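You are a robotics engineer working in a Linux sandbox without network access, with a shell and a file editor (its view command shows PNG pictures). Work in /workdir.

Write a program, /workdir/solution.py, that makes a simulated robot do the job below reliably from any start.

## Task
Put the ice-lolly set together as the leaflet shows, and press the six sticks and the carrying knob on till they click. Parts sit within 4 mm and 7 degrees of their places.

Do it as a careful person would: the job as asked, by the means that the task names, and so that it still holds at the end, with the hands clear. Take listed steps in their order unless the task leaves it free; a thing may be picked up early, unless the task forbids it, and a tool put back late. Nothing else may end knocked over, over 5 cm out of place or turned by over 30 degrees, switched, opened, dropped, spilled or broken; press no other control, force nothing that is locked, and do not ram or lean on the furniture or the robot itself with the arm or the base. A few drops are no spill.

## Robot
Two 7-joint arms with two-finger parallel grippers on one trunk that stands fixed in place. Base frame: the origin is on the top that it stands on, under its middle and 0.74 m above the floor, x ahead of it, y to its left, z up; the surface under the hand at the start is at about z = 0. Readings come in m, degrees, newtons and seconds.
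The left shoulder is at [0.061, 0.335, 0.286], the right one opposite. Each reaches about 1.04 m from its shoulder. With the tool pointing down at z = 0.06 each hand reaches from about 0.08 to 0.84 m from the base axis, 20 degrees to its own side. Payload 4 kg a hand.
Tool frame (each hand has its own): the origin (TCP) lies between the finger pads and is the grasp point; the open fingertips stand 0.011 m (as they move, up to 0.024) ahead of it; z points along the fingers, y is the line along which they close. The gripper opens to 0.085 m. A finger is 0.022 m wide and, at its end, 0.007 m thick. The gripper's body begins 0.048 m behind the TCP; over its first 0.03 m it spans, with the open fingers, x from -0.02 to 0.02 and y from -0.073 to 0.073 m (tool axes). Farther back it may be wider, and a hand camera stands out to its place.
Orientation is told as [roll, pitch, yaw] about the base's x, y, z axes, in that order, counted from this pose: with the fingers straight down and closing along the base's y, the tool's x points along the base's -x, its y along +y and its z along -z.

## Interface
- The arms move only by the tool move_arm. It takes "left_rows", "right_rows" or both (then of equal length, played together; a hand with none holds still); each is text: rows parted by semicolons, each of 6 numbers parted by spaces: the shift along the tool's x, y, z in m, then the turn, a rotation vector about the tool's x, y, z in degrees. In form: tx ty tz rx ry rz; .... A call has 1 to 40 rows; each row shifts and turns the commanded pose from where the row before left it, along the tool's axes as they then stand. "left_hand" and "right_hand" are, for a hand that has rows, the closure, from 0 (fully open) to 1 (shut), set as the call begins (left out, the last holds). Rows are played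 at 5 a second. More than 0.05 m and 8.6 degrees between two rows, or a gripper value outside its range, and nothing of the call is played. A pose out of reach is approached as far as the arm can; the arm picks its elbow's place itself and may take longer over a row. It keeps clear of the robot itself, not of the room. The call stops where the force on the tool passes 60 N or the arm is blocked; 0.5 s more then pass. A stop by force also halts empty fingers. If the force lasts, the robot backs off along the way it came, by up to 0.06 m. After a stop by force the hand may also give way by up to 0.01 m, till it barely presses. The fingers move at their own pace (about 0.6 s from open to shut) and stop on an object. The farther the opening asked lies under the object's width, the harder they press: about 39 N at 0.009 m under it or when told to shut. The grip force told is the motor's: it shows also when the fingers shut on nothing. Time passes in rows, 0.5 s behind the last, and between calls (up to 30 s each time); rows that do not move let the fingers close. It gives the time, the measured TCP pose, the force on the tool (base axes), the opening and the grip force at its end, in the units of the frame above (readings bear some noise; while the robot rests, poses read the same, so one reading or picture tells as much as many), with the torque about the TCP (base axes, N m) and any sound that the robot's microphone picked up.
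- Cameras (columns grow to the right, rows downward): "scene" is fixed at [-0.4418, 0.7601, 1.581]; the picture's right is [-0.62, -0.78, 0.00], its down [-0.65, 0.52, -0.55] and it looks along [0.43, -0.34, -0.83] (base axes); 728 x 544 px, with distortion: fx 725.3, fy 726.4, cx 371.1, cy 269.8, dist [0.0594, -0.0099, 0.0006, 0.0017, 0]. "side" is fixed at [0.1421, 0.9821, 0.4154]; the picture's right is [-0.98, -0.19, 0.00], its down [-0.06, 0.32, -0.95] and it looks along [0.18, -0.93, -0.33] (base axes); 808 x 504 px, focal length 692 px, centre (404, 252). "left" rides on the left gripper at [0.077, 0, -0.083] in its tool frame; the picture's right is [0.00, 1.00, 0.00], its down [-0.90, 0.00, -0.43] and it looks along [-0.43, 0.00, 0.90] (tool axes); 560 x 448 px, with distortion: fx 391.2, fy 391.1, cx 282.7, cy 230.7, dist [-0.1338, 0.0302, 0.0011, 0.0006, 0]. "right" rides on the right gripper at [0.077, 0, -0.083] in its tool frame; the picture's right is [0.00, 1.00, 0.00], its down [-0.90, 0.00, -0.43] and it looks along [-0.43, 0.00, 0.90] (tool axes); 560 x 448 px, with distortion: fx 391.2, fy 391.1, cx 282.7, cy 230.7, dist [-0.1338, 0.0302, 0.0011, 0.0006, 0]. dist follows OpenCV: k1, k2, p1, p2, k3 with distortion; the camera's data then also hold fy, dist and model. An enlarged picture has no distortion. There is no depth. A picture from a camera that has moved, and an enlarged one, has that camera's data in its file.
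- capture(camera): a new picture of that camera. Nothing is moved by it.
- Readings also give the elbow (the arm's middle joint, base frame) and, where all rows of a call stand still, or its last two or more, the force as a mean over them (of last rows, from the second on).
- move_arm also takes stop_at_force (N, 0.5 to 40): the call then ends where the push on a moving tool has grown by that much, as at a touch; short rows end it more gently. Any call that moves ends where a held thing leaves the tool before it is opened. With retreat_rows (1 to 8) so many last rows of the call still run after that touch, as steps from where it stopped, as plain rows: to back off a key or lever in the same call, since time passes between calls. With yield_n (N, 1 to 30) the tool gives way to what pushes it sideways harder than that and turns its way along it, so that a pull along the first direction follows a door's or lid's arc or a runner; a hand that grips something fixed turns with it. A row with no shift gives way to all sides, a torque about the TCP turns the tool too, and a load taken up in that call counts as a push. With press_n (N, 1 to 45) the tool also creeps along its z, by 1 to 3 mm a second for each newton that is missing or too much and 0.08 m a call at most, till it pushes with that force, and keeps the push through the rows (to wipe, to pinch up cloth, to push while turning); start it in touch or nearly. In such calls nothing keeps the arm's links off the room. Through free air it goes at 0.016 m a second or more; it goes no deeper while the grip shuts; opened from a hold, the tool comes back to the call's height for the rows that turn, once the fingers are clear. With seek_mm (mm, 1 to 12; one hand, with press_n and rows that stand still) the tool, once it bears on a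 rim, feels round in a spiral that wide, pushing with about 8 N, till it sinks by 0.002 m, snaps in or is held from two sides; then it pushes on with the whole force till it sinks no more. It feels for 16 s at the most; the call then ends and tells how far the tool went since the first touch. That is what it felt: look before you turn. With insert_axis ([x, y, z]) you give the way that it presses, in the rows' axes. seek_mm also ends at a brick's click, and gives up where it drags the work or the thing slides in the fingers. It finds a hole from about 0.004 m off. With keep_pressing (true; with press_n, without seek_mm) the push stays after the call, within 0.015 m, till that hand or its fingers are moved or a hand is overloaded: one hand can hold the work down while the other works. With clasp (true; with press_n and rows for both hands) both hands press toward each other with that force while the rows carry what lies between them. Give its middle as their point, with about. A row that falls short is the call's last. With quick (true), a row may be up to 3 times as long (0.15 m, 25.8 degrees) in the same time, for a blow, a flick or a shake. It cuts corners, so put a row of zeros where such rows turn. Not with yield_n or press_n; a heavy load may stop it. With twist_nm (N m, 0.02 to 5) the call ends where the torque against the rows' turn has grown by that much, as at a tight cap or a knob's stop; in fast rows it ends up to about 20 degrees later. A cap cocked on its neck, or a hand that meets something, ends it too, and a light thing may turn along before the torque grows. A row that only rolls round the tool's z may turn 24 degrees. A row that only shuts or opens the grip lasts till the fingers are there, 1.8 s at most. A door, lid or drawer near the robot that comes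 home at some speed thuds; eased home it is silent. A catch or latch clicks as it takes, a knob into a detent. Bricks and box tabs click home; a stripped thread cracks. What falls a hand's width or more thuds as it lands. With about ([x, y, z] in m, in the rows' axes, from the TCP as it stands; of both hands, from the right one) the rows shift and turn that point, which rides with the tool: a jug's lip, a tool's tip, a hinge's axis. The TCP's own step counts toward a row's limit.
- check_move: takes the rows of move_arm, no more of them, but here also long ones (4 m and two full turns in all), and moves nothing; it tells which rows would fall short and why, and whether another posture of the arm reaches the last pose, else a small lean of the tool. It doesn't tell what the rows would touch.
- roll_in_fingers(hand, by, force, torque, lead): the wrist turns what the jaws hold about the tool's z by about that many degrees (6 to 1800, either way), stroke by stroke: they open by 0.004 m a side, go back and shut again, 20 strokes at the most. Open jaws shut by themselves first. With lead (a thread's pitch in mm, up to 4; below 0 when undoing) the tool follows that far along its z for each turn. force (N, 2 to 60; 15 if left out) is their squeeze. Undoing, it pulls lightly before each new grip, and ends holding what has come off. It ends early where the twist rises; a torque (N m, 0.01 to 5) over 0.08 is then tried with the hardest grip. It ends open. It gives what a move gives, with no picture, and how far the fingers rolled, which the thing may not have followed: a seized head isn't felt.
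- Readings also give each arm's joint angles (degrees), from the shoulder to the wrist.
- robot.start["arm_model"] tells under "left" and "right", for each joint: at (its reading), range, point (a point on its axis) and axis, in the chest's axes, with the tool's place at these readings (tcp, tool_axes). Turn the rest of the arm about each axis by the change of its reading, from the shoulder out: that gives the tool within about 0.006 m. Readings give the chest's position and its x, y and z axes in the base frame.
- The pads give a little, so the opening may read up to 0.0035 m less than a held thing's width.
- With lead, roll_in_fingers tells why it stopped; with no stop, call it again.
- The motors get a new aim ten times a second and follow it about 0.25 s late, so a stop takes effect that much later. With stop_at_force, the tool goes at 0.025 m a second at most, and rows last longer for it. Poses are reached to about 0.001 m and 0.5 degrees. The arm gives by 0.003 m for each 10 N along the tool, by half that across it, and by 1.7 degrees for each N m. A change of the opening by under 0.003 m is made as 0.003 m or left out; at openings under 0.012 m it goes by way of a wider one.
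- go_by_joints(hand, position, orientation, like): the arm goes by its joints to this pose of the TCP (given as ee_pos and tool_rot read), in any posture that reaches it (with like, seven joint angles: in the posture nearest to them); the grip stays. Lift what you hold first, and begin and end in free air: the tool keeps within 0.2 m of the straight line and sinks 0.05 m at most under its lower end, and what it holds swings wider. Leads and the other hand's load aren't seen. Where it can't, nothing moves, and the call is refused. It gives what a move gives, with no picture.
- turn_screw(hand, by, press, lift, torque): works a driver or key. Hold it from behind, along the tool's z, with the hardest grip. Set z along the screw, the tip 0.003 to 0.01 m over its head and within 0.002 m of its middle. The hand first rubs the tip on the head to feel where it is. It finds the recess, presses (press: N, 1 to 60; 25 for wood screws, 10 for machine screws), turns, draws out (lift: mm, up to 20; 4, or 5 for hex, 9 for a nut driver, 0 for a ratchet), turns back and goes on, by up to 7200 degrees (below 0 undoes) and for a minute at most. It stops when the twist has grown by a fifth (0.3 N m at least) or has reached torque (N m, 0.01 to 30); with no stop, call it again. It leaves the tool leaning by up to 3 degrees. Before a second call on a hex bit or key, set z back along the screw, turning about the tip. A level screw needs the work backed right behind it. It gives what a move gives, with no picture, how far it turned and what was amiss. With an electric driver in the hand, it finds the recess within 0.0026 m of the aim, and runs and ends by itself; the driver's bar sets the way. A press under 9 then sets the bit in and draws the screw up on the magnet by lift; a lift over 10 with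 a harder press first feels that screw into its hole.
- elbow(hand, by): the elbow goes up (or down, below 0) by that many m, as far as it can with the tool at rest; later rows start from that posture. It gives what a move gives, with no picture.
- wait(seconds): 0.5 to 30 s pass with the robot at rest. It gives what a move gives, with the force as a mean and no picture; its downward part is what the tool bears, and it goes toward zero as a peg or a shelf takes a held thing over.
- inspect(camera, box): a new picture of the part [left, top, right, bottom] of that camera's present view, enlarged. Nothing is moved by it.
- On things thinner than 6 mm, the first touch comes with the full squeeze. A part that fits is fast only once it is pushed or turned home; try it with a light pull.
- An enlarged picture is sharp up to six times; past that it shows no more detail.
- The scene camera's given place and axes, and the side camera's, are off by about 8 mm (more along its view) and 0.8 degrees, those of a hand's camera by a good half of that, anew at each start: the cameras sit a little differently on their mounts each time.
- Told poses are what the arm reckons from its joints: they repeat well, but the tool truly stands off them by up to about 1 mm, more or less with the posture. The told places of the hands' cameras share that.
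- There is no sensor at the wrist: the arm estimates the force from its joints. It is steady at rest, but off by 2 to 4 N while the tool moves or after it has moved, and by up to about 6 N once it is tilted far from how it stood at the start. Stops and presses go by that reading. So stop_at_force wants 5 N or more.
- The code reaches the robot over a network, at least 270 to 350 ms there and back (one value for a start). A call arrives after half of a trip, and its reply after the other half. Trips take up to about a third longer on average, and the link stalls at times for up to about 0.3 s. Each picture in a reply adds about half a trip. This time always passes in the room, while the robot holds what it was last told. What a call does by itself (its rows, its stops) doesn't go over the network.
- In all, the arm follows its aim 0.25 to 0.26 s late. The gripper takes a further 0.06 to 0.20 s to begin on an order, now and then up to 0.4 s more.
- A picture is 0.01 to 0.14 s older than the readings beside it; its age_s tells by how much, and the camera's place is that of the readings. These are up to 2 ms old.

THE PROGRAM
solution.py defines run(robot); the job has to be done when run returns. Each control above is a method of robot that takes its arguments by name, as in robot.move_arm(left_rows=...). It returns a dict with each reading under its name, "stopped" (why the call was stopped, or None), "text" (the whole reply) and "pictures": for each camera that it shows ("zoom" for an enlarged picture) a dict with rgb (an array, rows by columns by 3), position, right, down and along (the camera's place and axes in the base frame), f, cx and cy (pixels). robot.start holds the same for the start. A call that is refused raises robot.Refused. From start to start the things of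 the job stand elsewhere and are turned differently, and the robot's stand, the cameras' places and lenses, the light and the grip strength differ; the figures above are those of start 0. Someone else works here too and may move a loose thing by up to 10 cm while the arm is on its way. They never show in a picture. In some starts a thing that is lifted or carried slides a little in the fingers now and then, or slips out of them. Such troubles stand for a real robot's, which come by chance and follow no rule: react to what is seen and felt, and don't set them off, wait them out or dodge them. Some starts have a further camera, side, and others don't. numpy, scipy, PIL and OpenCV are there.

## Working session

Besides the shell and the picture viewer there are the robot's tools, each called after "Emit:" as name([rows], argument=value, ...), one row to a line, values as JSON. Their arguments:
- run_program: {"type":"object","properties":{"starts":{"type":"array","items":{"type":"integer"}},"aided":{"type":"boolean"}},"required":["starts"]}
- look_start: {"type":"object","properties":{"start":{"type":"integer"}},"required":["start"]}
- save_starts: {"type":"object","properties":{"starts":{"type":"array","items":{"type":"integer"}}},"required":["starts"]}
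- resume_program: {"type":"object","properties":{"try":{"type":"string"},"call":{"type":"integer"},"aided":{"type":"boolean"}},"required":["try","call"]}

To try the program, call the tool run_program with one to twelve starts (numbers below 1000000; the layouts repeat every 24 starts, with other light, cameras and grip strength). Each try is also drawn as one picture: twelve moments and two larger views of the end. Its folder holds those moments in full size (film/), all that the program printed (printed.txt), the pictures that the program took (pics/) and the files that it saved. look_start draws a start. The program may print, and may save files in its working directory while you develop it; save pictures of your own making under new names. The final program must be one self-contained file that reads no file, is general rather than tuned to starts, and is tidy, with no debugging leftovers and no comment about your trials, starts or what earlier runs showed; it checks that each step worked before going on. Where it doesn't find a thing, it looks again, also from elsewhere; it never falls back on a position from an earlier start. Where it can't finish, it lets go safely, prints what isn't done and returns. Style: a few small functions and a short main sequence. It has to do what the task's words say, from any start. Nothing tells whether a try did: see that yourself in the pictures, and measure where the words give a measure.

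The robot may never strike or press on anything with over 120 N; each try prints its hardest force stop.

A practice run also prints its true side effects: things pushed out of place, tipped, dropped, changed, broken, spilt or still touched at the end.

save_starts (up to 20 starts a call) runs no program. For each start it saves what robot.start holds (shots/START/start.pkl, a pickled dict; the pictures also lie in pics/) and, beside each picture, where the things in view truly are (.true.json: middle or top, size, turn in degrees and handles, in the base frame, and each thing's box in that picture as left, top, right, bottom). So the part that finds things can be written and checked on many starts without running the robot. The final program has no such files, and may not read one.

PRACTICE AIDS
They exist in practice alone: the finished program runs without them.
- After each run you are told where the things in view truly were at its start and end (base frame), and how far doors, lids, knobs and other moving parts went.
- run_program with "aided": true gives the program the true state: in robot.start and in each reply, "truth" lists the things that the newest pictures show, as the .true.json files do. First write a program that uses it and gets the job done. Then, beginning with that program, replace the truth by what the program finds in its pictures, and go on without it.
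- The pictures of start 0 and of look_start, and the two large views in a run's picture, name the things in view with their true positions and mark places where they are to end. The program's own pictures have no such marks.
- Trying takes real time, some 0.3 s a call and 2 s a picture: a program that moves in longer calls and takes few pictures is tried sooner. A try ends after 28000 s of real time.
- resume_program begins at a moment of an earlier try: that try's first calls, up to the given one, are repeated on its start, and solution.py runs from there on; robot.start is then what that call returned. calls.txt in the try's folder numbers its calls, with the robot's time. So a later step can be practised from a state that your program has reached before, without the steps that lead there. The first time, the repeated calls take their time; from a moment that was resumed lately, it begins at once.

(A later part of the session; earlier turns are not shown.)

```bash
cd /workdir; cat src/a_geometry.py src/b_kinds.py
```

```text
"""Put the ice-lolly set together: rack on the stand, six moulds, six sticks, carrying knob.

Lengths are in mm and angles in degrees; a pose is a 4 x 4 matrix. Things are found by fitting
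their outlines to the hand cameras' pictures. A part that lies on its side is picked up with one
hand and passed to the other, which can then set it in upright.
"""
from copy import copy
from functools import lru_cache
from itertools import product

import cv2
import numpy as np
from numpy.linalg import inv, norm
from scipy.spatial import ConvexHull
from scipy.spatial.transform import Rotation


class Setback(Exception):
    """A step did not work out; it may be tried again after a fresh look."""


class BadHold(Setback):
    """The part in the hand has to be put down and taken anew."""


class Refusal(Setback):
    """The robot did not accept a call."""


class Moved(Setback):
    """The stand has to be searched for."""


# ---------------------------------------------------------------- poses and shapes

def frame(x=0, y=0, z=0, roll=0, pitch=0, yaw=0):
    pose = np.eye(4)
    pose[:3, :3] = Rotation.from_euler('xyz', [roll, pitch, yaw], degrees=True).as_matrix()
    pose[:3, 3] = x, y, z
    return pose


def motion(step):
    """The pose for a shift and a rotation vector."""
    pose = frame(*step[:3])
    pose[:3, :3] = Rotation.from_rotvec(step[3:], degrees=True).as_matrix()
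    return pose


def step_between(start, end):
    """The shift and the rotation vector from one pose to another, in the axes of the first."""
    change = inv(start) @ end
    return np.r_[change[:3, 3], Rotation.from_matrix(change[:3, :3]).as_rotvec(degrees=True)]


def alike(pose, other, shift, turn):
    step = step_between(pose, other)
    return norm(step[:3]) < shift and norm(step[3:]) < turn


def apply(pose, points):
    return np.asarray(points) @ pose[:3, :3].T + pose[:3, 3]


def apply_each(poses, points):
    return points @ poses[:, :3, :3].transpose(0, 2, 1) + poses[:, None, :3, 3]


def unit(vectors):
    return vectors / (norm(vectors, axis=-1, keepdims=True) + 1e-12)


def oval(a, b, z, at=(0, 0), power=3.5, count=24):
    angles = np.arange(count) * 2 * np.pi / count
    cos, sin = np.cos(angles), np.sin(angles)
    scale = (abs(cos) ** power + abs(sin) ** power) ** (-1 / power)
    return np.c_[at[0] + a * cos * scale, at[1] + b * sin * scale, np.full(count, z)]


def circle(radius, z, at=(0, 0), count=20):
    return oval(radius, radius, z, at, 2, count)


def loft(rings, solid=True):
    """Edges (two ends, two face normals) and convex pieces of the skin over a row of rings."""
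    rings = np.array(rings, float)
    ahead = np.roll(rings, -1, 1)
    faces = unit(np.cross(ahead[1:] - rings[:-1], rings[1:] - ahead[:-1]))
    axis = unit(np.cross(rings[0], ahead[0]).sum(0))
    lid = np.broadcast_to(axis, rings[:1].shape)
    skin = np.concatenate([-lid, faces, lid])
    around = np.stack([rings, ahead, skin[:-1], skin[1:]], 2)
    along = np.stack([rings[:-1], rings[1:], faces, np.roll(faces, 1, 1)], 2)
    pieces = [rings[i:i + 2].reshape(-1, 3) for i in range(len(rings) - 1)
              if solid and (rings[i + 1] - rings[i]).mean(0) @ axis > 0.1]
    return np.concatenate([around, along]).reshape(-1, 4, 3), pieces


def box(xs, ys, zs):
    (x0, x1), (y0, y1) = sorted(xs), sorted(ys)
    return loft([[(x0, y0, z), (x1, y0, z), (x1, y1, z), (x0, y1, z)] for z in sorted(zs)])


def prism(outline, half, pose=np.eye(4)):
    """A plate of half that thickness along y, with an anticlockwise outline in x and z."""
    return loft([apply(pose, [(x, y, z) for x, z in outline]) for y in (half, -half)])


def hole(ring):
    """The rim of an opening in a level face."""
    edges = loft([ring - [0, 0, 1], ring], solid=False)[0][len(ring):2 * len(ring)]
    edges[:, 2] *= -1
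    return edges, []


class Shape:
    """Points along a body's edges, and the convex pieces that fill it."""

    def __init__(self, parts, spacing=2.0):
        edges = np.concatenate([edges for edges, _ in parts])
        counts = np.maximum(1, np.round(norm(edges[:, 1] - edges[:, 0], axis=1) / spacing)).astype(int)
        share = np.concatenate([(np.arange(count) + 0.5) / count for count in counts])[:, None]
        start, end, self.face, self.other_face = np.repeat(edges, counts, 0).transpose(1, 0, 2)
        self.points, self.tangents = start + share * (end - start), unit(end - start)
        self.sharp = (self.face * self.other_face).sum(1) < 0.85
        self.pieces = [piece for _, pieces in parts for piece in pieces]
        hulls = [np.unique(ConvexHull(piece).equations.round(4), axis=0) for piece in self.pieces]
        self.planes = np.concatenate(hulls)
        self.first_planes = np.cumsum([0] + [len(hull) for hull in hulls[:-1]])
        corners = np.concatenate(self.pieces)
        self.centre = (corners.min(0) + corners.max(0)) / 2
        self.radius = norm(corners - self.centre, axis=1).max()
        self.probes = self.points[np.unique((self.points / 4).round(), axis=0, return_index=True)[1]]

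    def distance(self, points):
        heights = points @ self.planes[:, :3].T + self.planes[:, 3]
        return np.maximum.reduceat(heights, self.first_planes, 1).min(1)

    def hides(self, points, eye, margin):
        """Which lines of sight run through the shape, grown by the margin."""
        depth = margin - points @ self.planes[:, :3].T - self.planes[:, 3]
        slope = (eye - points) @ self.planes[:, :3].T + 1e-9
        enter = np.maximum.reduceat(np.where(slope < 0, depth / slope, 0), self.first_planes, 1)
        leave = np.minimum.reduceat(np.where(slope > 0, depth / slope, 1), self.first_planes, 1)
        return (np.maximum(enter, 0) < np.minimum(leave, 1)).any(1)

    def outline(self, eye, most=400):
        """Indices of the edge points that show from there."""
        sight = eye - self.points
        front, other_front = (sight * self.face).sum(1) > 0, (sight * self.other_face).sum(1) > 0
        index = np.flatnonzero((front != other_front) | (front & self.sharp))
        index = index[::1 + len(index) // most]
        return index[~self.hides(self.points[index], eye, -0.15)]

    @lru_cache(None)
    def sketch(self, *sight):
        """Indices of 64 of the edge points that show from that direction."""
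        index = self.outline(self.centre + 400 * unit(np.array(sight)), 120)
        return index[np.linspace(0, len(index) - 1, 64).astype(int)]


class Body:
    """A shape at a pose; the things of the job also have a kind."""

    def __init__(self, shape, pose=np.eye(4), kind=None):
        self.shape, self.pose, self.kind = shape, pose, kind

    @property
    def centre(self):
        return apply(self.pose, self.shape.centre)

    def at(self, pose):
        return Body(self.shape, pose, self.kind)

    def distance(self, points):
        return self.shape.distance(apply(inv(self.pose), points))

    def gap(self, other):
        return min(a.distance(apply(b.pose, b.shape.probes)).min() for a, b in ((self, other), (other, self)))


def lowest(bodies):
    return min(apply(body.pose, body.shape.probes)[:, 2].min() for body in bodies)


def clearance(bodies, obstacles, enough):
    """The least gap between two groups of bodies, but no more than enough."""
    for body, obstacle in product(bodies, obstacles):
        small, large = sorted((body, obstacle), key=lambda each: each.shape.radius)
        if large.distance(small.centre[None])[0] - small.shape.radius < enough:
            enough = min(enough, body.gap(obstacle))
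    return enough


# ---------------------------------------------------------------- the things of the job

class Kind:
    """A sort of thing: its shape and colour, the poses in which it rests, and a height on its axis that shows."""

    def __init__(self, name, colour, parts, mark, rests=(np.eye(4),), turns=(0, 180)):
        self.name, self.colour, self.mark, self.rests, self.turns = name, colour, (0, 0, mark), rests, turns
        self.shape = Shape(parts)
        self.large = self.shape.radius > 100


def stand_parts():
    parts = [box((-120, 120), (-65, 65), (0, 5))]
    for side in (1, -1):
        parts += [box((-120, 120), (side * 61.5, side * 64.5), (5, 13.5)),
                  box((side * 102, side * 114), (-29, 29), (5, 84))]
    return parts + [loft([circle(r, z, peg, 12) for r, z in ((4, 84), (4, 96), (2.7, 98))]) for peg in PEGS]


def rack_parts():
    return ([box((-120, 120), (-62, 62), (0, 6)),
             loft([circle(r, z) for r, z in ((10, 6), (10, 26), (5, 26), (5, 37.3), (4.1, 38))])]
            + [hole(oval(21.9, 12.35, 6, slot)) for slot in SLOTS]
            + [hole(oval(4.63, 4.63, 6, peg, 20, 8)) for peg in PEGS])


def mould_parts():
    rings = (13.9, 6, 0), (16.5, 8.6, 4.5), (20.8, 11.8, 70), (24.5, 13.45, 70), (24.5, 13.45, 86)
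    return [loft([oval(*ring) for ring in rings]), hole(oval(19.15, 10.5, 86))]


def stick_parts(half_handle):
    rings = (15.25, 7.7, -5), (16.9, 8.5, -3), (16.9, 8.5, 0), (24.25, 13.25, 0), (24.25, 13.25, 3.8)
    handle = half_handle + [(-x, z) for x, z in half_handle[-2::-1]]
    return [loft([oval(*ring) for ring in rings]), box((-4.5, 4.5), (-1.2, 1.2), (-54, -5)), prism(handle, 4.7)]


def knob_parts():
    return [loft([circle(r, z) for r, z in ((8.9, 0), (8.9, 14), (6.4, 45.8), (14, 45.8), (14, 57.7), (9.1, 62))])]


def leaflet_parts():
    edges, pieces = prism([(0, 0), (192, 0), (152, 265)], 210)
    return [(edges[(edges[:, 2:, 0] < -0.5).any(1)], pieces)]


def block_parts(height):
    holes = [hole(oval(20, 11, height, at)) for at in product((-75, 0, 75), (-31, 31))]
    return [box((-112, 112), (-58, 58), (0, height))] + holes


PEGS = list(product((-108, 108), (-18, 18)))
SLOTS = list(product((0, -66, 66), (-40, 40)))
GREEN_HANDLE = [(8, 3.8), (8.6, 16.3), (15.4, 27.4), (7, 23.9), (7.75, 36.2), (3, 30.8), (0, 40.5)]
WHITE_HANDLE = [(7.85, 3.8), (8.9, 15.7), (12.9, 26.1), (9.4, 35.2), (0, 39)]
MOULD_RESTS = frame(z=4), frame(y=43, z=8.4, roll=86), frame(x=-43, z=16, pitch=83)
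STICK_RESTS = frame(z=62), frame(z=13, roll=102), frame(z=13, roll=78)
KNOB_RESTS = frame(z=30), frame(), frame(y=31, z=9, roll=84)

STAND = Kind('stand', 'blue', stand_parts(), 5)
LEAFLET = Kind('leaflet', 'white', leaflet_parts(), 5, turns=(-20, 20))
MOULD_BLOCK = Kind('mould block', 'wood', block_parts(36), 36)
STICK_BLOCK = Kind('stick block', 'wood', block_parts(62) + [box((-97, -53), (-115, -58), (0, 30))], 62,
                   turns=(-150, -30))
RACK = Kind('rack', 'white', rack_parts(), 6, (frame(z=18), frame()))
YELLOW_MOULD = Kind('yellow mould', 'yellow', mould_parts(), 43, MOULD_RESTS)
PINK_MOULD = Kind('pink mould', 'pink', mould_parts(), 43, MOULD_RESTS)
GREEN_STICK = Kind('green stick', 'green', stick_parts(GREEN_HANDLE), 4, STICK_RESTS)
WHITE_STICK = Kind('white stick', 'white', stick_parts(WHITE_HANDLE), 4, STICK_RESTS)
KNOB = Kind('knob', 'blue', knob_parts(), 50, KNOB_RESTS, (0, 1))
MOULDS, STICKS = (YELLOW_MOULD, PINK_MOULD), (GREEN_STICK, WHITE_STICK)
```

```bash
cd /workdir; cat src/b_vision.py
```

```text
# ---------------------------------------------------------------- seeing

# hue from, hue to, saturation from, saturation to, brightness from
COLOURS = {'blue': (175, 225, 0.25, 1, 0.1), 'green': (85, 165, 0.25, 1, 0.1), 'pink': (315, 368, 0.25, 1, 0.1),
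           'yellow': (35, 62, 0.5, 1, 0.1), 'wood': (20, 40, 0.25, 0.85, 0.1), 'white': (0, 360, 0, 0.2, 0.25)}
BEARINGS = 12
LIKELY, SURE = 0.25, 0.48  # the least support for a thing to count as seen, and as beyond doubt
TABLE = (40, 720), (-590, 680)
# How far a fit may stray from its guess: three shifts and three turns.
LEVEL = np.array([30, 30, 0.01, 0.01, 0.01, 10])
RESTING = np.array([10, 10, 3, 3, 3, 10])
ASSEMBLY_SLACK = np.array([3, 3, 0.3, 0.01, 0.01, 2])
FALLEN = np.array([10, 10, 10, 15, 15, 15])
IN_HAND = np.array([4, 1, 4, 1.5, 8, 2.5])
CLOSE_UP = np.array([4, 4, 1.5, 2, 2, 6])
OFFERED = np.array([3, 3, 3, 1.5, 1.5, 1.5])
IN_SLOT = np.array([0.7, 0.7, 0.2, 0.2, 0.2, 1.5])
CAMERA_SLACK = np.array([6, 6, 8, 1, 1, 1])


def grown(image, radius):
    return cv2.dilate(image, cv2.getStructuringElement(cv2.MORPH_ELLIPSE, (2 * radius + 1, 2 * radius + 1)))


def colour_bits(rgb):
    """For each pixel, one bit for each colour that is found close by."""
    greys = rgb[(rgb.min(2) > 0.7 * rgb.max(2)) & (abs(rgb.max(2) - 0.55) < 0.35)]
    cast = np.median(greys, 0) if len(greys) > 2000 else np.ones(3, np.float32)
    hue, saturation, value = cv2.split(cv2.cvtColor(rgb * (cast.mean() / cast), cv2.COLOR_RGB2HSV))
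    masks = [((hue - low) % 360 <= high - low) & (saturation >= pale) & (saturation <= full) & (value > dark)
             for low, high, pale, full, dark in COLOURS.values()]
    return sum(grown(mask.astype(np.uint8), 3) << bit for bit, mask in enumerate(masks))


def edge_field(image):
    """For each pixel, the strength of the edge there and the cosine and sine of twice its bearing, in hundredths."""
    right, down = (cv2.Sobel(image, cv2.CV_32F, *order, scale=1 / 8) for order in ((1, 0), (0, 1)))
    xx, xy, yy = (cv2.GaussianBlur((a * b).sum(2), (0, 0), 1) for a, b in ((right, right), (right, down), (down, down)))
    energy = xx + yy + 1e-9
    field = np.dstack([np.clip((np.sqrt(energy) - 0.003) / 0.008, 0, 1), (xx - yy) / energy, 2 * xy / energy])
    return np.round(100 * field).astype(np.int8)


def edge_trust(field, bearing):
    """How surely (0 to 1) there is an edge whose normal has that bearing, in radians."""
    strength, cos, sin = np.moveaxis(field, -1, 0) * np.float32(0.01)
    return strength * np.clip(cos * np.float32(np.cos(2 * bearing)) + sin * np.float32(np.sin(2 * bearing)), 0, 1) ** 2


class View:
    """A picture of a hand camera, with what is needed to lay shapes over it."""

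    def __init__(self, picture, arm):
        self.arm, self.picture = arm, picture
        self.told = frame(*np.array(picture['position']) * 1000)
        self.told[:3, :3] = Rotation.from_matrix(np.c_[picture['right'], picture['down'], picture['along']]).as_matrix()
        self.size = np.array(picture['rgb'].shape[1::-1])
        image = cv2.GaussianBlur(np.sqrt(picture['rgb'].astype(np.float32) / 255), (0, 0), 0.8)
        self.image, self.colours, self.edges = (image * 65000).astype(np.uint16), colour_bits(image ** 2), edge_field(image)
        self.blockers = arm.bodies()[:1] + arm.cell.partner(arm).bodies()

    @property
    def pose(self):
        return self.told @ self.arm.camera_error

    @property
    def eye(self):
        return self.pose[:3, 3]

    def project(self, points):
        seen, lens = apply(inv(self.pose), points), self.picture
        x, y = (seen[..., i] / np.maximum(seen[..., 2], 1) for i in (0, 1))
        k1, k2, p1, p2 = lens['dist'][:4]
        square = np.minimum(x * x + y * y, 1.5)
        scale = 1 + k1 * square + k2 * square ** 2
        column = lens['f'] * (x * scale + 2 * p1 * x * y + p2 * (square + 2 * x * x)) + lens['cx']
        row = lens['fy'] * (y * scale + 2 * p2 * x * y + p1 * (square + 2 * y * y)) + lens['cy']
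        return np.stack([column, row], -1) - 0.5

    def shows(self, points, others):
        """Which points lie in the picture with nothing in front of them."""
        pixels = self.project(points)
        shown = ((pixels > 4) & (pixels < self.size - 5)).all(1)
        sight = unit(points - self.eye)
        for body in self.blockers + others:
            towards = body.centre - self.eye
            near = np.flatnonzero(shown & (norm(np.cross(sight, towards), axis=1) < body.shape.radius + 2))
            if len(near):
                local = inv(body.pose)
                shown[near] = ~body.shape.hides(apply(local, points[near]), apply(local, self.eye), 1.2)
        return shown

    def covers(self, body):
        """Whether any of the body can be in the picture."""
        x, y, z = apply(inv(self.pose), body.centre)
        return max(abs(x) - 0.82 * z, abs(y) - 0.66 * z) < 1.3 * body.shape.radius

    def sample(self, image, pixels):
        whole = np.minimum(np.maximum((pixels + 0.5).astype(np.int32), 0), self.size - 1)
        return image[whole[..., 1], whole[..., 0]]

    def coloured(self, kind):
        return self.colours >> list(COLOURS).index(kind.colour) & 1

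    def silhouette(self, body):
        mask = np.zeros(self.size[::-1], np.uint8)
        for piece in body.shape.pieces:
            cv2.fillConvexPoly(mask, cv2.convexHull(self.project(apply(body.pose, piece)).astype(np.int32)), 1)
        return mask

    def unhidden(self):
        """The pixels that the fingers leave free, without the picture's border."""
        return cv2.erode(1 - self.silhouette(self.blockers[0]), np.ones((7, 7)), borderValue=0)

    def surround(self, body, others):
        """For the pixels of a band round the body, whether they have its colour where no other thing explains that."""
        mask = self.silhouette(body)
        band = cv2.dilate(mask, np.ones((17, 17))) > cv2.dilate(mask, np.ones((11, 11)))
        for other in others:
            if other.kind and (other.kind is LEAFLET or other.kind.colour == body.kind.colour) and self.covers(other):
                band &= cv2.dilate(self.silhouette(other), np.ones((9, 9))) == 0
        return self.coloured(body.kind)[band]

    def without(self, bodies):
        """A copy of the view in which the edges of these things, and the leaflet's print, are rubbed out."""
        view, known = copy(self), np.zeros(self.size[::-1], np.uint8)
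        for body in filter(self.covers, bodies):
            points = apply(body.pose, body.shape.points[body.shape.outline(apply(inv(body.pose), self.eye), 4000)])
            columns, rows = self.project(points[self.shows(points, [])]).round().astype(int).T
            known[rows, columns] = 1
            known |= self.silhouette(body) * (body.kind is LEAFLET)
        view.edges = self.edges * (1 - grown(known, 3)).astype(np.int8)[..., None]
        return view

    def edges_of(self, kind, count):
        """For so many bearings, how surely each pixel lies on such an edge next to the kind's colour."""
        edges = self.edges * (self.coloured(kind) & self.unhidden()).astype(np.int8)[..., None]
        return [edge_trust(edges, bearing) for bearing in np.arange(count) * np.pi / count]

    def clutter(self, kind):
        """For each pixel, how dense such edges are round it, where they run more than one way."""
        layers = np.array([cv2.blur(layer, (45, 45)) for layer in self.edges_of(kind, 4)])
        return np.sqrt(np.minimum(layers, np.roll(layers, 2, 0)).sum(0).clip(0))

    @lru_cache(8)
    def response(self, kind, radius):
        """Such edges at half size, spread so that a rough guess meets them (64 stands for none, 0 for out of sight);
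        and at full size, where the kind might be at all."""
        layers = np.array([cv2.blur(grown(layer, radius), (2 * radius + 1,) * 2)[::2, ::2]
                           for layer in self.edges_of(kind, BEARINGS)])
        layers -= 0.5 * layers.mean(0)
        busy = np.array([cv2.blur(layer, (21, 21)) for layer in layers.clip(0)])
        both_ways = np.minimum(busy, np.roll(busy, BEARINGS // 2, 0)).max(0) > 0.025
        likely = both_ways.repeat(2, 0).repeat(2, 1) if kind in (RACK, WHITE_STICK) else grown(self.coloured(kind), 4)
        return (64.5 + 100 * layers).astype(np.uint8) * self.unhidden()[::2, ::2], likely > 0

    def bearings(self, points, tangents):
        along = self.project(points + tangents) - self.project(points)
        return np.arctan2(along[..., 0], -along[..., 1])

    def votes(self, kind, layers, poses, shifts):
        """For each shift of each pose: the response summed along the outline, and the number of points."""
        sights = unit(apply_each(inv(poses), self.eye[None])[:, 0] - kind.shape.centre)
        index = np.array([kind.shape.sketch(*sight) for sight in np.round(7 * sights).tolist()])
        points = apply_each(poses, kind.shape.points[index])
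        tangents = apply_each(poses, kind.shape.points[index] + kind.shape.tangents[index]) - points
        layer = np.round(self.bearings(points, tangents) * BEARINGS / np.pi).astype(np.int32) % BEARINGS
        base, *moved = (self.project(points + step) / 2 for step in np.eye(4, 3, k=-1))
        column, row = (np.clip(np.c_[np.ones(len(shifts)), shifts].astype(np.float32) @ np.float32(
            [base[..., i] + 0.5, *((each - base)[..., i] for each in moved)]).reshape(4, -1), 0, layers.shape[2 - i] - 1)
            .astype(np.int32) for i in (0, 1))
        values = layers.take((layer.ravel() * layers.shape[1] + row) * layers.shape[2] + column).reshape(-1, *index.shape)
        count = np.count_nonzero(values, 2)
        return (values.sum(2, dtype=np.int32) - 64 * count) / 100, count

    def outline(self, body):
        index = body.shape.outline(apply(inv(body.pose), self.eye))
        return apply(body.pose, body.shape.points[index]), body.shape.tangents[index] @ body.pose[:3, :3].T

    def match(self, body, others, reach):
        """For each edge point that shows: the way across the edge, the distance to the picture's edge, a weight."""
        points, tangents = self.outline(body) if self.covers(body) else np.zeros((2, 0, 3))
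        shown = self.shows(points, others) if len(points) else []
        if sum(shown) < 5:
            return np.zeros((0, 3)), np.zeros((0, 3)), *np.zeros((3, 0))
        points, across = points[shown], unit(np.cross(points - self.eye, tangents))[shown]
        pixels = self.project(points)
        along = unit(self.project(points + tangents[shown]) - pixels)
        normal = along[:, ::-1] * [1, -1]
        scale = ((self.project(points + across) - pixels) * normal).sum(1)
        radius = max(2, round(reach * np.median(abs(scale))))
        offsets = np.arange(-radius - 1, radius + 1.1, 0.5)
        lines = (pixels[:, None] + offsets[:, None] * normal[:, None]).astype(np.float32)
        profile = sum(cv2.remap(self.image, lines + np.float32(shift * along[:, None]), None, cv2.INTER_LINEAR)
                      .astype(np.float32) for shift in (-1.5, 0, 1.5))
        slope = norm(profile[:, 2:] - profile[:, :-2], axis=2)
        before, here, after = slope[:, :-2], slope[:, 1:-1], slope[:, 2:]
        appeal = np.sqrt(here) * ((here > before) & (here >= after)) * np.exp(-(offsets[2:-2] / radius) ** 2)
        trust = edge_trust(self.sample(self.edges, lines[:, 2:-2]), np.arctan2(normal[:, 1:], normal[:, :1]))
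        trust *= self.sample(self.coloured(body.kind), lines[:, 2:-2])
        appeal *= trust
        best = np.arange(len(points)), appeal.argmax(1)
        shift = 0.25 * (before - after)[best] / np.minimum((before - 2 * here + after)[best], -1e-9)
        weight = trust[best] * (appeal[best] > 0)
        return points, across, (offsets[2:-2][best[1]] + np.clip(shift, -0.5, 0.5)) / scale, abs(scale), weight


def fit(body, views, others, slack, reaches, pivot=None, calibrate=False):
    """The body moved so that its edges lie on those of the pictures; may also mend the camera's place."""
    pivot = frame(*body.centre) if pivot is None else pivot
    guess, state = inv(pivot) @ body.pose, np.zeros(12)
    stiffness = np.r_[slack, CAMERA_SLACK if calibrate else np.full(6, 1e-6)] ** -2.0
    for reach in reaches:
        equations = []
        for view in views:
            points, across, misfit, scale, weight = view.match(body, others, reach)
            rows = [np.c_[across @ at[:3, :3], np.radians(np.cross(points - at[:3, 3], across) @ at[:3, :3])]
                    for at in (pivot @ frame(*state[:3]), view.pose)]
            equations.append(np.c_[np.c_[rows[0], -rows[1], misfit] * scale[:, None], weight,
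                                   np.maximum(0.5, reach * scale / 4)])
        equations = np.concatenate(equations)
        rows, (misfit, weight, spread) = equations[:, :12], equations[:, 12:].T
        step = np.zeros(12)
        for _ in range(4):
            trusted = rows.T * weight / (1 + ((misfit - rows @ step) / spread) ** 2) / (4 * spread) ** 2
            step = np.linalg.solve(trusted @ rows + np.diag(stiffness), trusted @ misfit - stiffness * state)
        state += step
        body = body.at(pivot @ motion(state[:6]) @ guess)
        if calibrate:
            views[0].arm.camera_error = views[0].arm.camera_error @ motion(step[6:])
    return body


def support(body, views, others):
    """The share of the body's edges that the pictures bear out, for the direction that fares worst."""
    found, shown = np.zeros(3), np.zeros(3)
    for view in views:
        points, across, misfit, scale, weight = view.match(body, others, 2.5)
        shares = (across @ body.pose[:3, :3]) ** 2
        found += np.sqrt(weight) / (1 + (misfit / np.maximum(0.7, 1.1 / scale)) ** 4) @ shares
        shown += shares.sum(0)
    return (found / (shown + 15))[np.argsort(shown)[1:]].min()


def merit(body, views, others):
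    """The support, less some where the body's colour goes on beyond its outline."""
    bands = [view.surround(body, others) for view in views if body.kind.colour != 'white' and view.covers(body)]
    return support(body, views, others) - 0.6 * sum(map(np.sum, bands)) / (1 + sum(map(len, bands)))


def plausible(body, others):
    """Whether the body could be there: not afloat, and not deep in another thing unless it stands in a hole."""
    rivals, height = [other for other in others if other.kind], lowest([body])
    if height < -5 or any(other.distance(apply(body.pose, [body.kind.mark]))[0] < 0 for other in rivals):
        return False
    if abs(body.pose[2, 2]) < 0.8 and clearance([body], rivals, 0) < -7:
        return False
    return height < 6 or clearance([body], others, 5) < 5 or body.kind.large


def grid(region, stride):
    return np.stack(np.meshgrid(*(np.arange(*limits, stride) for limits in region)), -1).reshape(-1, 3)


def guesses(kind, poses, spots, views, others, stride, most):
    """Of these poses, shifted to these spots, those that put the kind's outline on edges of its colour."""
    marks = spots + apply_each(poses, np.array([kind.mark])).mean(0)
    layers, masks = zip(*(view.response(kind, stride // 2) for view in views))
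    shown = np.array([view.shows(marks, others) for view in views])
    likely = shown & [view.sample(mask, view.project(marks)) for view, mask in zip(views, masks)]
    keep = likely.any(0) & (2 * likely.sum(0) >= shown.sum(0))
    spots, shown = spots[keep], shown[:, keep]
    tiles = np.unique(spots // (12 * stride), axis=0, return_inverse=True)[1].ravel()
    results = []
    for tile, first in product(np.unique(tiles), range(0, len(poses), 100)):
        group, batch = spots[tiles == tile], poses[first:first + 100]
        middle, tally = group.mean(0), np.zeros((2, len(group), len(batch)))
        for view, response, sees in zip(views, layers, shown[:, tiles == tile]):
            if sees.any():
                tally[:, sees] += view.votes(kind, response, frame(*middle) @ batch, (group - middle)[sees])
        scores = tally[0] / (tally[1] + 30)
        results += [(scores[:, i].max(), frame(*group[scores[:, i].argmax()]) @ batch[i]) for i in np.argsort(-scores.max(0))[:8]]
    chosen = []
    for _, pose in sorted(results, key=lambda result: -result[0]):
        if len(chosen) < most and not any(alike(pose, other.pose, 3 * stride, 3 * stride) for other in chosen):
            chosen.append(Body(kind.shape, pose, kind))
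    return chosen


def resting_guesses(kind, rest, views, others, region, most):
    stride = 8 if kind.large else 4
    turns = kind.turns if rest[2, 2] > 0.99 else (0, 360)
    width = norm(apply(rest, kind.shape.points)[:, :2], axis=1).max()
    poses = np.array([frame(yaw=yaw) @ rest for yaw in np.arange(*turns, 100 * stride / width)])
    return guesses(kind, poses, grid((*region, (0, 1)), stride), views, others, stride, most)


def resting_fits(kind, views, others, most, rests, region=TABLE):
    """Places where things of the kind may rest in one of those ways."""
    slack, reaches = (LEVEL, (10, 7, 4, 2, 1.5)) if kind.large else (RESTING, (5, 4, 3, 2, 1.5))
    return [fit(guess, views, others, slack, reaches)
            for rest in rests for guess in resting_guesses(kind, rest, views, others, region, 4 + 4 * most)]


def suspect_spots(kind, views, others, stride):
    """The places above the table round which the pictures agree most on edges of the kind's colour."""
    spots = grid((*TABLE, (8, 150)), stride)
    signs = np.array([view.sample(view.clutter(kind), view.project(spots)) for view in views])
    index = np.argsort(-signs.max(0))[:100000]
    shown = np.concatenate([[view.shows(spots[some], others) for view in views] for some in np.array_split(index, 8)], 1)
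    evidence = (signs[:, index] * shown).sum(0) / (shown.sum(0) + 0.5)
    return spots[index[np.argsort(-evidence)[:2500]]]


def fallen_fits(kind, views, others, most):
    """Places where things of the kind may have come to lie in any way at all, on or against other things."""
    stride, step, steepest, spin = (8, 8, 41, 6) if kind.large else (6, 13, 181, 30)
    poses = np.array([frame(pitch=tilt, yaw=heading) @ frame(yaw=turn - heading) @ frame(z=-kind.mark[2])
                      for tilt in range(0, steepest, step) for turn in np.arange(*kind.turns, spin)
                      for heading in np.linspace(0, 360, int(360 / step * np.sin(np.radians(tilt))) + 1, endpoint=False)])
    rubbed = [view.without(others) for view in views]
    rough = guesses(kind, poses, suspect_spots(kind, rubbed, others, stride), rubbed, others, stride, 20 + 20 * most)
    fits = [fit(guess, views, others, FALLEN, (8, 6, 5, 4, 3, 2, 1.5)) for guess in rough]
    fits = sorted((body for body in fits if plausible(body, others)), key=lambda body: -merit(body, views, others))
    return fits + [better for body in fits[:2 + most] if (better := refit(body, views, others, FALLEN))]


def best_of(fits, views, others, most=1):
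    """Up to so many of the fits that the pictures bear out and that can all be true."""
    found = []
    for body in sorted(fits, key=lambda body: -merit(body, views, others)):
        if len(found) < most and plausible(body, others + found) and support(body, views, others + found) > LIKELY:
            found.append(body)
    return found


def find(kind, views, others, rests, region=TABLE):
    """The likeliest thing of the kind that rests in one of those ways, or None."""
    return next(iter(best_of(resting_fits(kind, views, others, 1, rests, region), views, others)), None)


def refit(body, views, others, slack, pivot=None):
    """The best of several fits from around the body's last known pose, or None if it is not seen there."""
    pivot = frame(*body.centre) if pivot is None else pivot
    nudges = [np.zeros(6)] + [times * np.eye(6)[i] * min(1.5 * slack[i], 5 if i < 3 else 9)
                              for i in np.flatnonzero(slack >= 3) for times in (1, -1, 2, -2)[:4 if slack[i] >= 8 else 2]]
    fits = [fit(body.at(pivot @ motion(nudge) @ inv(pivot) @ body.pose), views, others, slack,
                (4, 3, 2, 1.2, 0.8), pivot) for nudge in nudges]
    best = fits[np.argmax([merit(each, views, others) - 0.02 * nudge.any() for each, nudge in zip(fits, nudges)])]
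    if body.kind is KNOB:  # it is round, so a turn about its axis means nothing
        best = best.at(best.pose @ frame(yaw=-step_between(body.pose, best.pose)[5]))
    return best if support(best, views, others) > LIKELY else None


def table_edge(views, others, axis, places, span):
    """Where along the axis the table ends: at the longest straight edge across it."""
    scores = np.zeros(len(places))
    for (i, place), view in product(enumerate(places), views):
        points = np.zeros((60, 3))
        points[:, axis], points[:, 1 - axis] = place, np.linspace(*span, 60)
        strength = edge_trust(view.sample(view.edges, view.project(points)), view.bearings(points, np.eye(3)[1 - axis]))
        scores[i] += strength[view.shows(points, others)].sum()
    return places[np.argmax(scores)]
```

```bash
cd /workdir; cat src/c_arm.py
```

```text
# ---------------------------------------------------------------- arms

UPPER_ARM, FOREARM, WRIST = 420.8, 314.4, 309.5
FULL_OPENING = 85.3
TOOL_DOWN = np.diag([-1.0, 1, -1, 1])
CAMERA_IN_TOOL = frame(77, 0, -83, pitch=-25.5) @ frame(yaw=90)
JOINT_SIGNS = {'left': [-1, 1, 1, 1, 1, 1, 1], 'right': [1, 1, -1, 1, -1, 1, -1]}
JOINT_LOW, JOINT_HIGH = [-100, -60, -1, 15, -95, 18, -160], [100, 110, 1, 141, 95, 112, 160]
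LIMBS = [Shape([loft([circle(62, -50, count=8), circle(radius, length + 45, count=8)])], 25)
         for length, radius in ((UPPER_ARM, 62), (FOREARM, 48))]
WRIST_SHAPE = Shape([loft([circle(r, z, count=8) for r, z in ((49, -355), (49, -200), (40, -140), (40, -95))]),
                     box((30, 84), (-42, 42), (-170, -140)), box((-56, -30), (-24, 24), (-119, -80)),
                     prism([(38, -126), (74, -115), (100, -102), (90, -80), (62, -94), (38, -114)], 14)], 8)


def fingertip(opening):
    """How far the fingertips stand ahead of the TCP."""
    return np.sqrt(57.5 ** 2 - (opening / 2 - 5.5) ** 2) - 33


@lru_cache(None)
def finger_shape(opening):
    tip, half = fingertip(opening), opening / 2
    link = [(8, -92), (62 + half / 4, -92), (66 + half / 4, -75), (half + 33, tip - 42), (half + 15, tip - 34),
            (half, tip - 37), (8, -48)]
    parts = [box((-15, 15), (-9, 9), (-92, -48))]
    for side in (1, -1):
        parts += [box((-11, 11), (side * half, side * (half + 7)), (tip - 38, tip)),
                  box((-9, 9), (side * (half + 7), side * (half + 14)), (tip - 37, tip - 6)),
                  prism(link, 19, frame(yaw=90 * side))]
    return Shape(parts, 4)


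def pointing(start, end):
    """A pose at start whose z axis runs to end."""
    x, y, z = end - start
    return frame(*start, pitch=np.degrees(np.arctan2(np.hypot(x, y), z)), yaw=np.degrees(np.arctan2(y, x)))


def straight(start, end, stride=48, turn=8.3):
    """Poses along a straight line, near enough to each other to be rows."""
    step = step_between(start, end)
    count = int(max(norm(step[:3]) / stride, norm(step[3:]) / turn)) + 1
    return [start @ motion(step * (i + 1) / count) for i in range(count)]


class Arm:
    """One arm with its gripper and camera. All its moves keep the elbow up and the wrist bent."""

    def __init__(self, cell, side):
        self.cell, self.side = cell, side
        self.outward = 1 if side == 'left' else -1
        self.shoulder = np.array([60, 330 * self.outward, 285.7])
        self.home = frame(330, 50 + 460 * self.outward, 270, yaw=180) @ TOOL_DOWN
        self.camera_error = np.eye(4)
        self.held = None  # the part in the fingers, with its pose in the tool's frame

    def read(self, name):
        return np.array(self.cell.reply[f'{self.side}_{name}'], float)

    @property
    def pose(self):
        return frame(*self.read('ee_pos') * 1000, *self.read('tool_rot')) @ TOOL_DOWN

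    @property
    def opening(self):
        return float(self.read('width')) * 1000

    def joints_for(self, pose):
        """The joint angles that put the tool there, whether or not they are in range."""
        x, y, z = apply(pose, (0, 0, -WRIST)) - self.shoulder
        span = np.clip(norm([x, y, z]), UPPER_ARM - FOREARM + 1, UPPER_ARM + FOREARM - 1)
        bend = np.arccos((span ** 2 - UPPER_ARM ** 2 - FOREARM ** 2) / (2 * UPPER_ARM * FOREARM))
        lean = np.arctan2(np.hypot(x, y), z) - np.arcsin(FOREARM * np.sin(bend) / span)
        swing, lean, bend = np.degrees([np.arctan2(y, x), lean, bend])
        wrist = inv(frame(pitch=lean + bend, yaw=swing)) @ pose @ frame(yaw=180)
        return np.r_[swing, lean, 0, bend, Rotation.from_matrix(wrist[:3, :3]).as_euler('ZYZ', degrees=True)]

    def links_at(self, joints):
        """The poses of the upper arm, the forearm and the tool."""
        upper = frame(*self.shoulder, pitch=joints[1], yaw=joints[0])
        fore = upper @ frame(z=UPPER_ARM, pitch=joints[3])
        hand = fore @ frame(z=FOREARM, pitch=joints[5], yaw=joints[4])
        return upper, fore, hand @ frame(z=WRIST, yaw=joints[6] + 180)

    def reaches(self, *poses):
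        return all(np.all((JOINT_LOW < joints) & (joints < JOINT_HIGH)) for joints in map(self.joints_for, poses))

    def bodies(self, pose=None, opening=None):
        """The arm's bodies as they stand, or as they would with the tool at that pose."""
        if pose is None:
            pose, elbow = self.pose, self.read('elbow') * 1000
        else:
            elbow = self.links_at(self.joints_for(pose))[1][:3, 3]
        return [Body(finger_shape(round(min(FULL_OPENING, opening or self.opening))), pose),
                Body(WRIST_SHAPE, pose), Body(LIMBS[0], pointing(self.shoulder, elbow)),
                Body(LIMBS[1], pointing(elbow, apply(pose, (0, 0, -WRIST))))]

    def load(self, pose=None):
        """The held part, if any, where it is with the tool at that pose."""
        return [self.held.at((self.pose if pose is None else pose) @ self.held.pose)] if self.held else []

    def play(self, poses, opening=None, **options):
        """Take the tool through these poses; gives the reason if it was stopped."""
        rows = [step_between(a, b) / [1000, 1000, 1000, 1, 1, 1] for a, b in zip([self.pose] + poses, poses)]
        if opening is not None:
            options[f'{self.side}_hand'] = float(np.clip((FULL_OPENING - opening) / 86, 0, 1))
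        for first in range(0, len(rows), 40):
            options[f'{self.side}_rows'] = ';'.join(' '.join(f'{value:.5f}' for value in row)
                                                    for row in rows[first:first + 40])
            if stopped := self.cell.call('move_arm', **options)['stopped']:
                return stopped

    def follow(self, poses, opening=None):
        """A move through free air."""
        if stopped := self.play(poses, opening):
            raise Setback(f'the {self.side} arm was stopped: {stopped}')

    def slide(self, goal, opening=None, stride=30):
        self.follow(straight(self.pose, goal, stride), opening)

    def feel(self, goal):
        """Go slowly towards the pose; tells whether a touch ended the move."""
        return self.play(straight(self.pose, goal), stop_at_force=9)

    def press(self, force):
        """Push straight down with that force."""
        self.play([self.pose] * 12, press_n=force, insert_axis=(-self.pose[2, :3]).tolist())

    def swing(self, pose):
        """Go to the pose by the joints, which also brings the elbow to where it is reckoned with; or else by rows."""
        rotation = Rotation.from_matrix((pose @ TOOL_DOWN)[:3, :3])
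        try:
            stopped = self.cell.call('go_by_joints', hand=self.side, position=(pose[:3, 3] / 1000).tolist(),
                                     orientation=rotation.as_euler('xyz', degrees=True).tolist(),
                                     like=(self.joints_for(pose) * JOINT_SIGNS[self.side]).tolist())['stopped']
        except Refusal:
            stopped = self.play(self.sweep([self.pose, pose], 2))
        if stopped:
            raise Setback(f'the {self.side} arm was stopped: {stopped}')

    def sweep(self, stops, stride):
        """Poses through the stops, with the joints turning evenly and none by more than the stride at a time."""
        joints = [self.joints_for(stop) for stop in stops]
        return [self.links_at(each)[2] for first, last in zip(joints, joints[1:])
                for each in np.linspace(first, last, int(abs(last - first).max() / stride) + 2)[1:]]

    def routes(self, start, goal, opening):
        """Stops for the swing between a lift from the start and a descent to the goal; low and direct ones first."""
        def raised(pose, floor):
            return frame(z=max(0, floor - lowest(self.bodies(pose, opening)[:2] + self.load(pose)))) @ pose

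        if norm(step_between(start, goal)) < 50:
            yield [start, goal]
        halfway = self.links_at((self.joints_for(start) + self.joints_for(goal)) / 2)[2]
        places = sorted(product((190, 270, 350, 440), np.arange(-150, 451, 150) * self.outward),
                        key=lambda place: norm(place - halfway[:2, 3]))
        detours = [[frame(*(place - pose[:2, 3])) @ pose] for place in places for pose in (halfway, start, goal)]
        for vias, floor in product([[]] + detours, (115, 150, 185, 220)):
            stops = [raised(stop, floor) for stop in (start, *vias, goal)]
            if self.reaches(*stops[np.allclose(stops[0], start):]):
                yield stops

    def plan_travel(self, goal, opening):
        """The first route that keeps well clear of everything, or else the one that keeps clearest."""
        start, obstacles = self.pose, self.cell.obstacles(self)

        def room(pose):
            bodies = self.bodies(pose, opening) + self.load(pose)
            return min(clearance(bodies, obstacles, 25), lowest(bodies))

        def lack(stops, bound):
            ends, worst = [(stop[:3, 3], room(stop) - 2) for stop in (stops[0], stops[-1])], 0
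            for pose in self.sweep(stops, 3):
                space = room(pose)
                worst = max(worst, min(22, *(there + norm(pose[:3, 3] - end) / 8 for end, there in ends)) - space)
                if worst >= bound or space < min(7, *(there for _, there in ends)):
                    return np.inf
            return worst if keeps_room(start, stops[0]) and keeps_room(goal, stops[-1]) else np.inf

        def keeps_room(end, above):
            return min(map(room, straight(end, above, 30))) > min(7, room(end) - 2)

        best = np.inf, None
        for number, stops in enumerate(self.routes(start, goal, opening)):
            if number / 15 >= best[0]:
                break
            best = min(best, (number / 15 + lack(stops, best[0]), stops), key=lambda option: option[0])
        if not best[1]:
            raise Setback(f'the {self.side} arm has no clear way')
        return best[1]

    def travel(self, goal, opening=None):
        """Go to a pose by a clear way."""
        stops = self.plan_travel(goal, max(self.opening, opening or 0))
        if not alike(self.pose, stops[0], 1, 1):
            self.slide(stops[0])
        for pose in self.sweep(stops, 50):
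            self.swing(pose)
        self.slide(goal, opening)

    def open_to(self, opening):
        self.play([self.pose], opening)

    def let_go(self, gap):
        self.held = None
        self.open_to(self.opening + gap)

    def withdraw(self, gap):
        """Let go and draw the hand back along its fingers."""
        self.let_go(gap)
        self.slide(self.pose @ frame(z=-70))

    def grip(self, body, width):
        """Shut the fingers on a part of that width; tells whether they found it."""
        self.open_to(0)
        if max(1, width - 6.5) < self.opening < width + 3:
            self.held = body.at(inv(self.pose) @ body.pose)
        return self.held is not None

    def go_home(self):
        if not alike(self.pose, self.home, 5, 5):
            self.travel(self.home)

    def capture(self):
        return View(self.cell.robot.capture(camera=self.side)['pictures'][self.side], self)
```

```bash
cd /workdir; cat src/d_cell.py
```

```text
# ---------------------------------------------------------------- the table and what is on it

PART_COUNTS = {RACK: 1, YELLOW_MOULD: 3, PINK_MOULD: 3, KNOB: 1, GREEN_STICK: 3, WHITE_STICK: 3}
# Places on the table to look at, with the hand's yaw and outward tilt.
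SURVEY = {'left': [((480, 420), 180, 20), ((240, 450), 190, 0), ((200, 190), 150, 0), ((480, 170), 170, 20)],
          'right': [((480, -330), 180, 20), ((230, -350), 180, 0), ((200, -90), 210, 0), ((480, -80), 190, 20)]}


def viewpoint(point, distance, yaw, tilt):
    """The tool pose from which the camera has the point in the middle of its picture."""
    pose = frame(yaw=yaw) @ TOOL_DOWN @ frame(pitch=tilt)
    return frame(*(point - apply(pose @ CAMERA_IN_TOOL, (0, 0, distance)))) @ pose


def room(front, right):
    """The walls, the cabinet on the front wall and the robot's mast."""
    return [Body(Shape([box(*limits)], 60)) for limits in (
        ((front, front + 99), (-700, 800), (0, 999)), ((-200, 800), (right - 99, right), (0, 999)),
        ((front - 230, front), (-700, 800), (680, 999)), ((-150, 75), (-60, 60), (0, 300)),
        ((-200, 40), (-60, 60), (300, 999)), ((15, 105), (285, 375), (0, 180)), ((15, 105), (-375, -285), (0, 180)))]


class Cell:
    """The robot and what it knows of its table."""

    def __init__(self, robot):
        self.robot, self.reply = robot, robot.start
        self.arms = [Arm(self, 'right'), Arm(self, 'left')]
        self.room = room(640, -500)
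        self.stand = None
        self.fixtures = []  # the leaflet, the blocks, the board under the rack
        self.loose = []     # parts that wait on the table
        self.built = []     # parts in their places, with their poses in the stand's frame
        self.tried = []     # poses of the tool at which the present part was taken or laid down
        self.source = None  # the pose from which the present part was taken
        self.lost_at = []   # where a part that slipped out was last held
        self.surveys = self.clicks = 0

    def call(self, name, **arguments):
        try:
            self.reply = getattr(self.robot, name)(**arguments)
        except self.robot.Refused as refusal:
            raise Refusal(f'{name} was refused: {refusal}') from refusal
        if 'left the tool' in (self.reply['stopped'] or ''):
            raise Setback('a part slipped out of the fingers')
        self.clicks += any(sound in self.reply['text'] for sound in ('snap', 'click'))
        return self.reply

    def partner(self, arm):
        return self.arms[arm is self.arms[0]]

    def assembly(self):
        return [self.stand] + [part.at(self.stand.pose @ part.pose) for part in self.built] if self.stand else []

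    def things(self, without=None):
        return [body for body in self.assembly() + self.fixtures + self.loose if body is not without]

    def obstacles(self, arm):
        other = self.partner(arm)
        return self.room + self.things() + other.bodies() + ([] if arm.held else other.load())

    def misgiving(self, pose):
        """The cost of trying a pose of the tool once more."""
        return 40 * sum(norm(pose[:3, 3] - other[:3, 3]) < 15 and alike(pose, other, 15, 10) for other in self.tried)

    def look(self, arm, point, distance, yaw, tilt):
        arm.travel(viewpoint(np.array(point), distance, yaw, tilt), None if arm.held else FULL_OPENING)
        return arm.capture()

    def survey_with(self, arm):
        """Pictures of the arm's half of the table, each time from somewhat other places."""
        shift, turn, steeper = [((0, 0), 0, 0), ((-20, 45), 20, 8), ((10, -45), -20, 4)][self.surveys % 3]
        return [self.look(arm, (*np.add(point, shift), 0), 385, yaw + turn, min(22, tilt + steeper))
                for point, yaw, tilt in SURVEY[arm.side]]

    def look_round(self, point):
        """Close pictures of a place from as many sides as an arm can get to."""
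        arm, views = self.arms[int(point[1] > 0)], []
        self.partner(arm).go_home()
        for yaw, tilt in (50, 0), (115, 0), (180, 20), (245, 0), (310, 0):
            for distance in 250, 310, 370:
                pose = viewpoint(point, distance, yaw + 15 * (self.surveys % 3 - 1), tilt)
                if arm.reaches(pose) and clearance(arm.bodies(pose, FULL_OPENING), self.obstacles(arm), 20) == 20:
                    arm.travel(pose, None if arm.held else FULL_OPENING)
                    views.append(arm.capture())
                    break
        return views

    def calibrate(self, arm, views):
        """Find the stand, and from pictures all round it the true place of the arm's camera."""
        rough = [fit(guess, [view], [], LEVEL, (10, 6, 4)) for view in views[2:]
                 for guess in resting_guesses(STAND, np.eye(4), [view], [], TABLE, 1)]
        if not rough:
            raise Setback('the stand is not in sight')
        centre = max(rough, key=lambda body: max(support(body, [view], []) for view in views)).pose[:3, 3]
        close = [self.look(arm, centre + (0, 0, 40), 310, 180 + turn * arm.outward, tilt)
                 for turn, tilt in ((0, 18), (55, 5), (-45, -5), (-100, 10))]
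        starts = resting_guesses(STAND, np.eye(4), close[:1], [], TABLE, 1)
        for guess in starts:
            self.stand = fit(guess, views + close, [], LEVEL, (14, 14, 10, 10, 7, 5, 3, 2, 1.5, 1.5, 1), calibrate=True)
        if not starts or min(support(self.stand, [view], []) for view in close) < LIKELY:
            arm.camera_error = np.eye(4)
            raise Setback(f'the {arm.side} camera could not be calibrated')
        if self.stand.pose[0, 1] < 0:
            self.stand = self.stand.at(self.stand.pose @ frame(yaw=180))

    def explore(self):
        """Calibrate both cameras, then find the room, the fixtures and the parts."""
        views = []
        for arm in self.arms:
            views += self.survey_with(arm)
            self.calibrate(arm, views[-4:])
            arm.go_home()
        x, y = self.stand.pose[:2, 3]
        self.fixtures, self.loose = [], []
        for kind, region in ((LEAFLET, ((x + 90, x + 240), (y - 120, y + 120))), (STICK_BLOCK, TABLE), (MOULD_BLOCK, TABLE)):
            found = find(kind, views, self.things(), kind.rests, region)
            if not found:
                raise Setback(f'the {kind.name} was not found')
            self.fixtures.append(found)
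        self.room = room(table_edge(views, self.things(), 0, np.arange(600, 780), (-450, 600)) + 2,
                         table_edge(views, self.things(), 1, np.arange(-660, -480), (100, 620)) - 5)
        for kind, count in PART_COUNTS.items():
            self.loose += best_of(resting_fits(kind, views, self.things(), count, kind.rests), views, self.things(), count)
        self.fixtures += [Body(Shape([box((-120, 120), (-62, 62), (-rack.pose[2, 3], -2))], 4), rack.pose)
                          for rack in self.loose if rack.kind is RACK and rack.pose[2, 3] > 5]

    def survey(self):
        """Look over the whole table again."""
        self.surveys += 1
        views = []
        for arm in self.arms:
            self.partner(arm).go_home()
            views += self.survey_with(arm)
        self.locate_assembly(views, search=True)
        self.loose = [found for part in self.loose if (found := refit(part, views, self.things(part), RESTING))]
        for kind in filter(self.missing, PART_COUNTS):
            hints = [part.centre for part in self.search(kind, views)]
            for hint in hints + [place for place in self.lost_at if all(norm(place - hint) > 90 for hint in hints)]:
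                views += self.look_round(hint)
            self.loose += self.search(kind, views)

    def search_assembly(self):
        """Look for the stand with a free hand."""
        arm = min(self.arms, key=lambda arm: arm.held is not None)
        self.surveys += 1
        self.partner(arm).go_home()
        self.locate_assembly(self.survey_with(arm), search=True)

    def search(self, kind, views):
        """The missing parts of the kind, wherever they have fallen, be it into the rack."""
        others, count = self.things(), self.missing(kind)
        slots = [Body(kind.shape, self.stand.pose @ frame(*slot, 20), kind) for slot in SLOTS if kind in MOULDS and self.built]
        fits = [fit(slot, views, others, IN_SLOT, (2, 1.5, 1)) for slot in slots]
        fits += resting_fits(kind, views, others, count, kind.rests) + fallen_fits(kind, views, others, count)
        return best_of(fits, views, others, count)

    def missing(self, kind):
        known = self.loose + self.built + [arm.held for arm in self.arms if arm.held]
        return PART_COUNTS[kind] - sum(part.kind is kind for part in known)

    def locate_assembly(self, views, search=False):
        """Bring the assembly's pose up to date, by the rack once that is on; tells whether it was seen."""
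        bodies = self.assembly()
        anchor = bodies[min(1, len(self.built))]
        others = [body for body in bodies if body is not anchor] + self.fixtures + self.loose
        others += [body for arm in self.arms for body in arm.load()]
        found = refit(anchor, views, others, ASSEMBLY_SLACK)
        if not found and search:
            found = find(anchor.kind, views, self.fixtures, [frame(z=anchor.pose[2, 3])])
        if found:
            turn = 180 if found.pose[:3, 0] @ anchor.pose[:3, 0] < 0 else 0
            self.stand = self.stand.at(found.pose @ frame(yaw=turn) @ inv(anchor.pose) @ self.stand.pose)
        return found is not None
```

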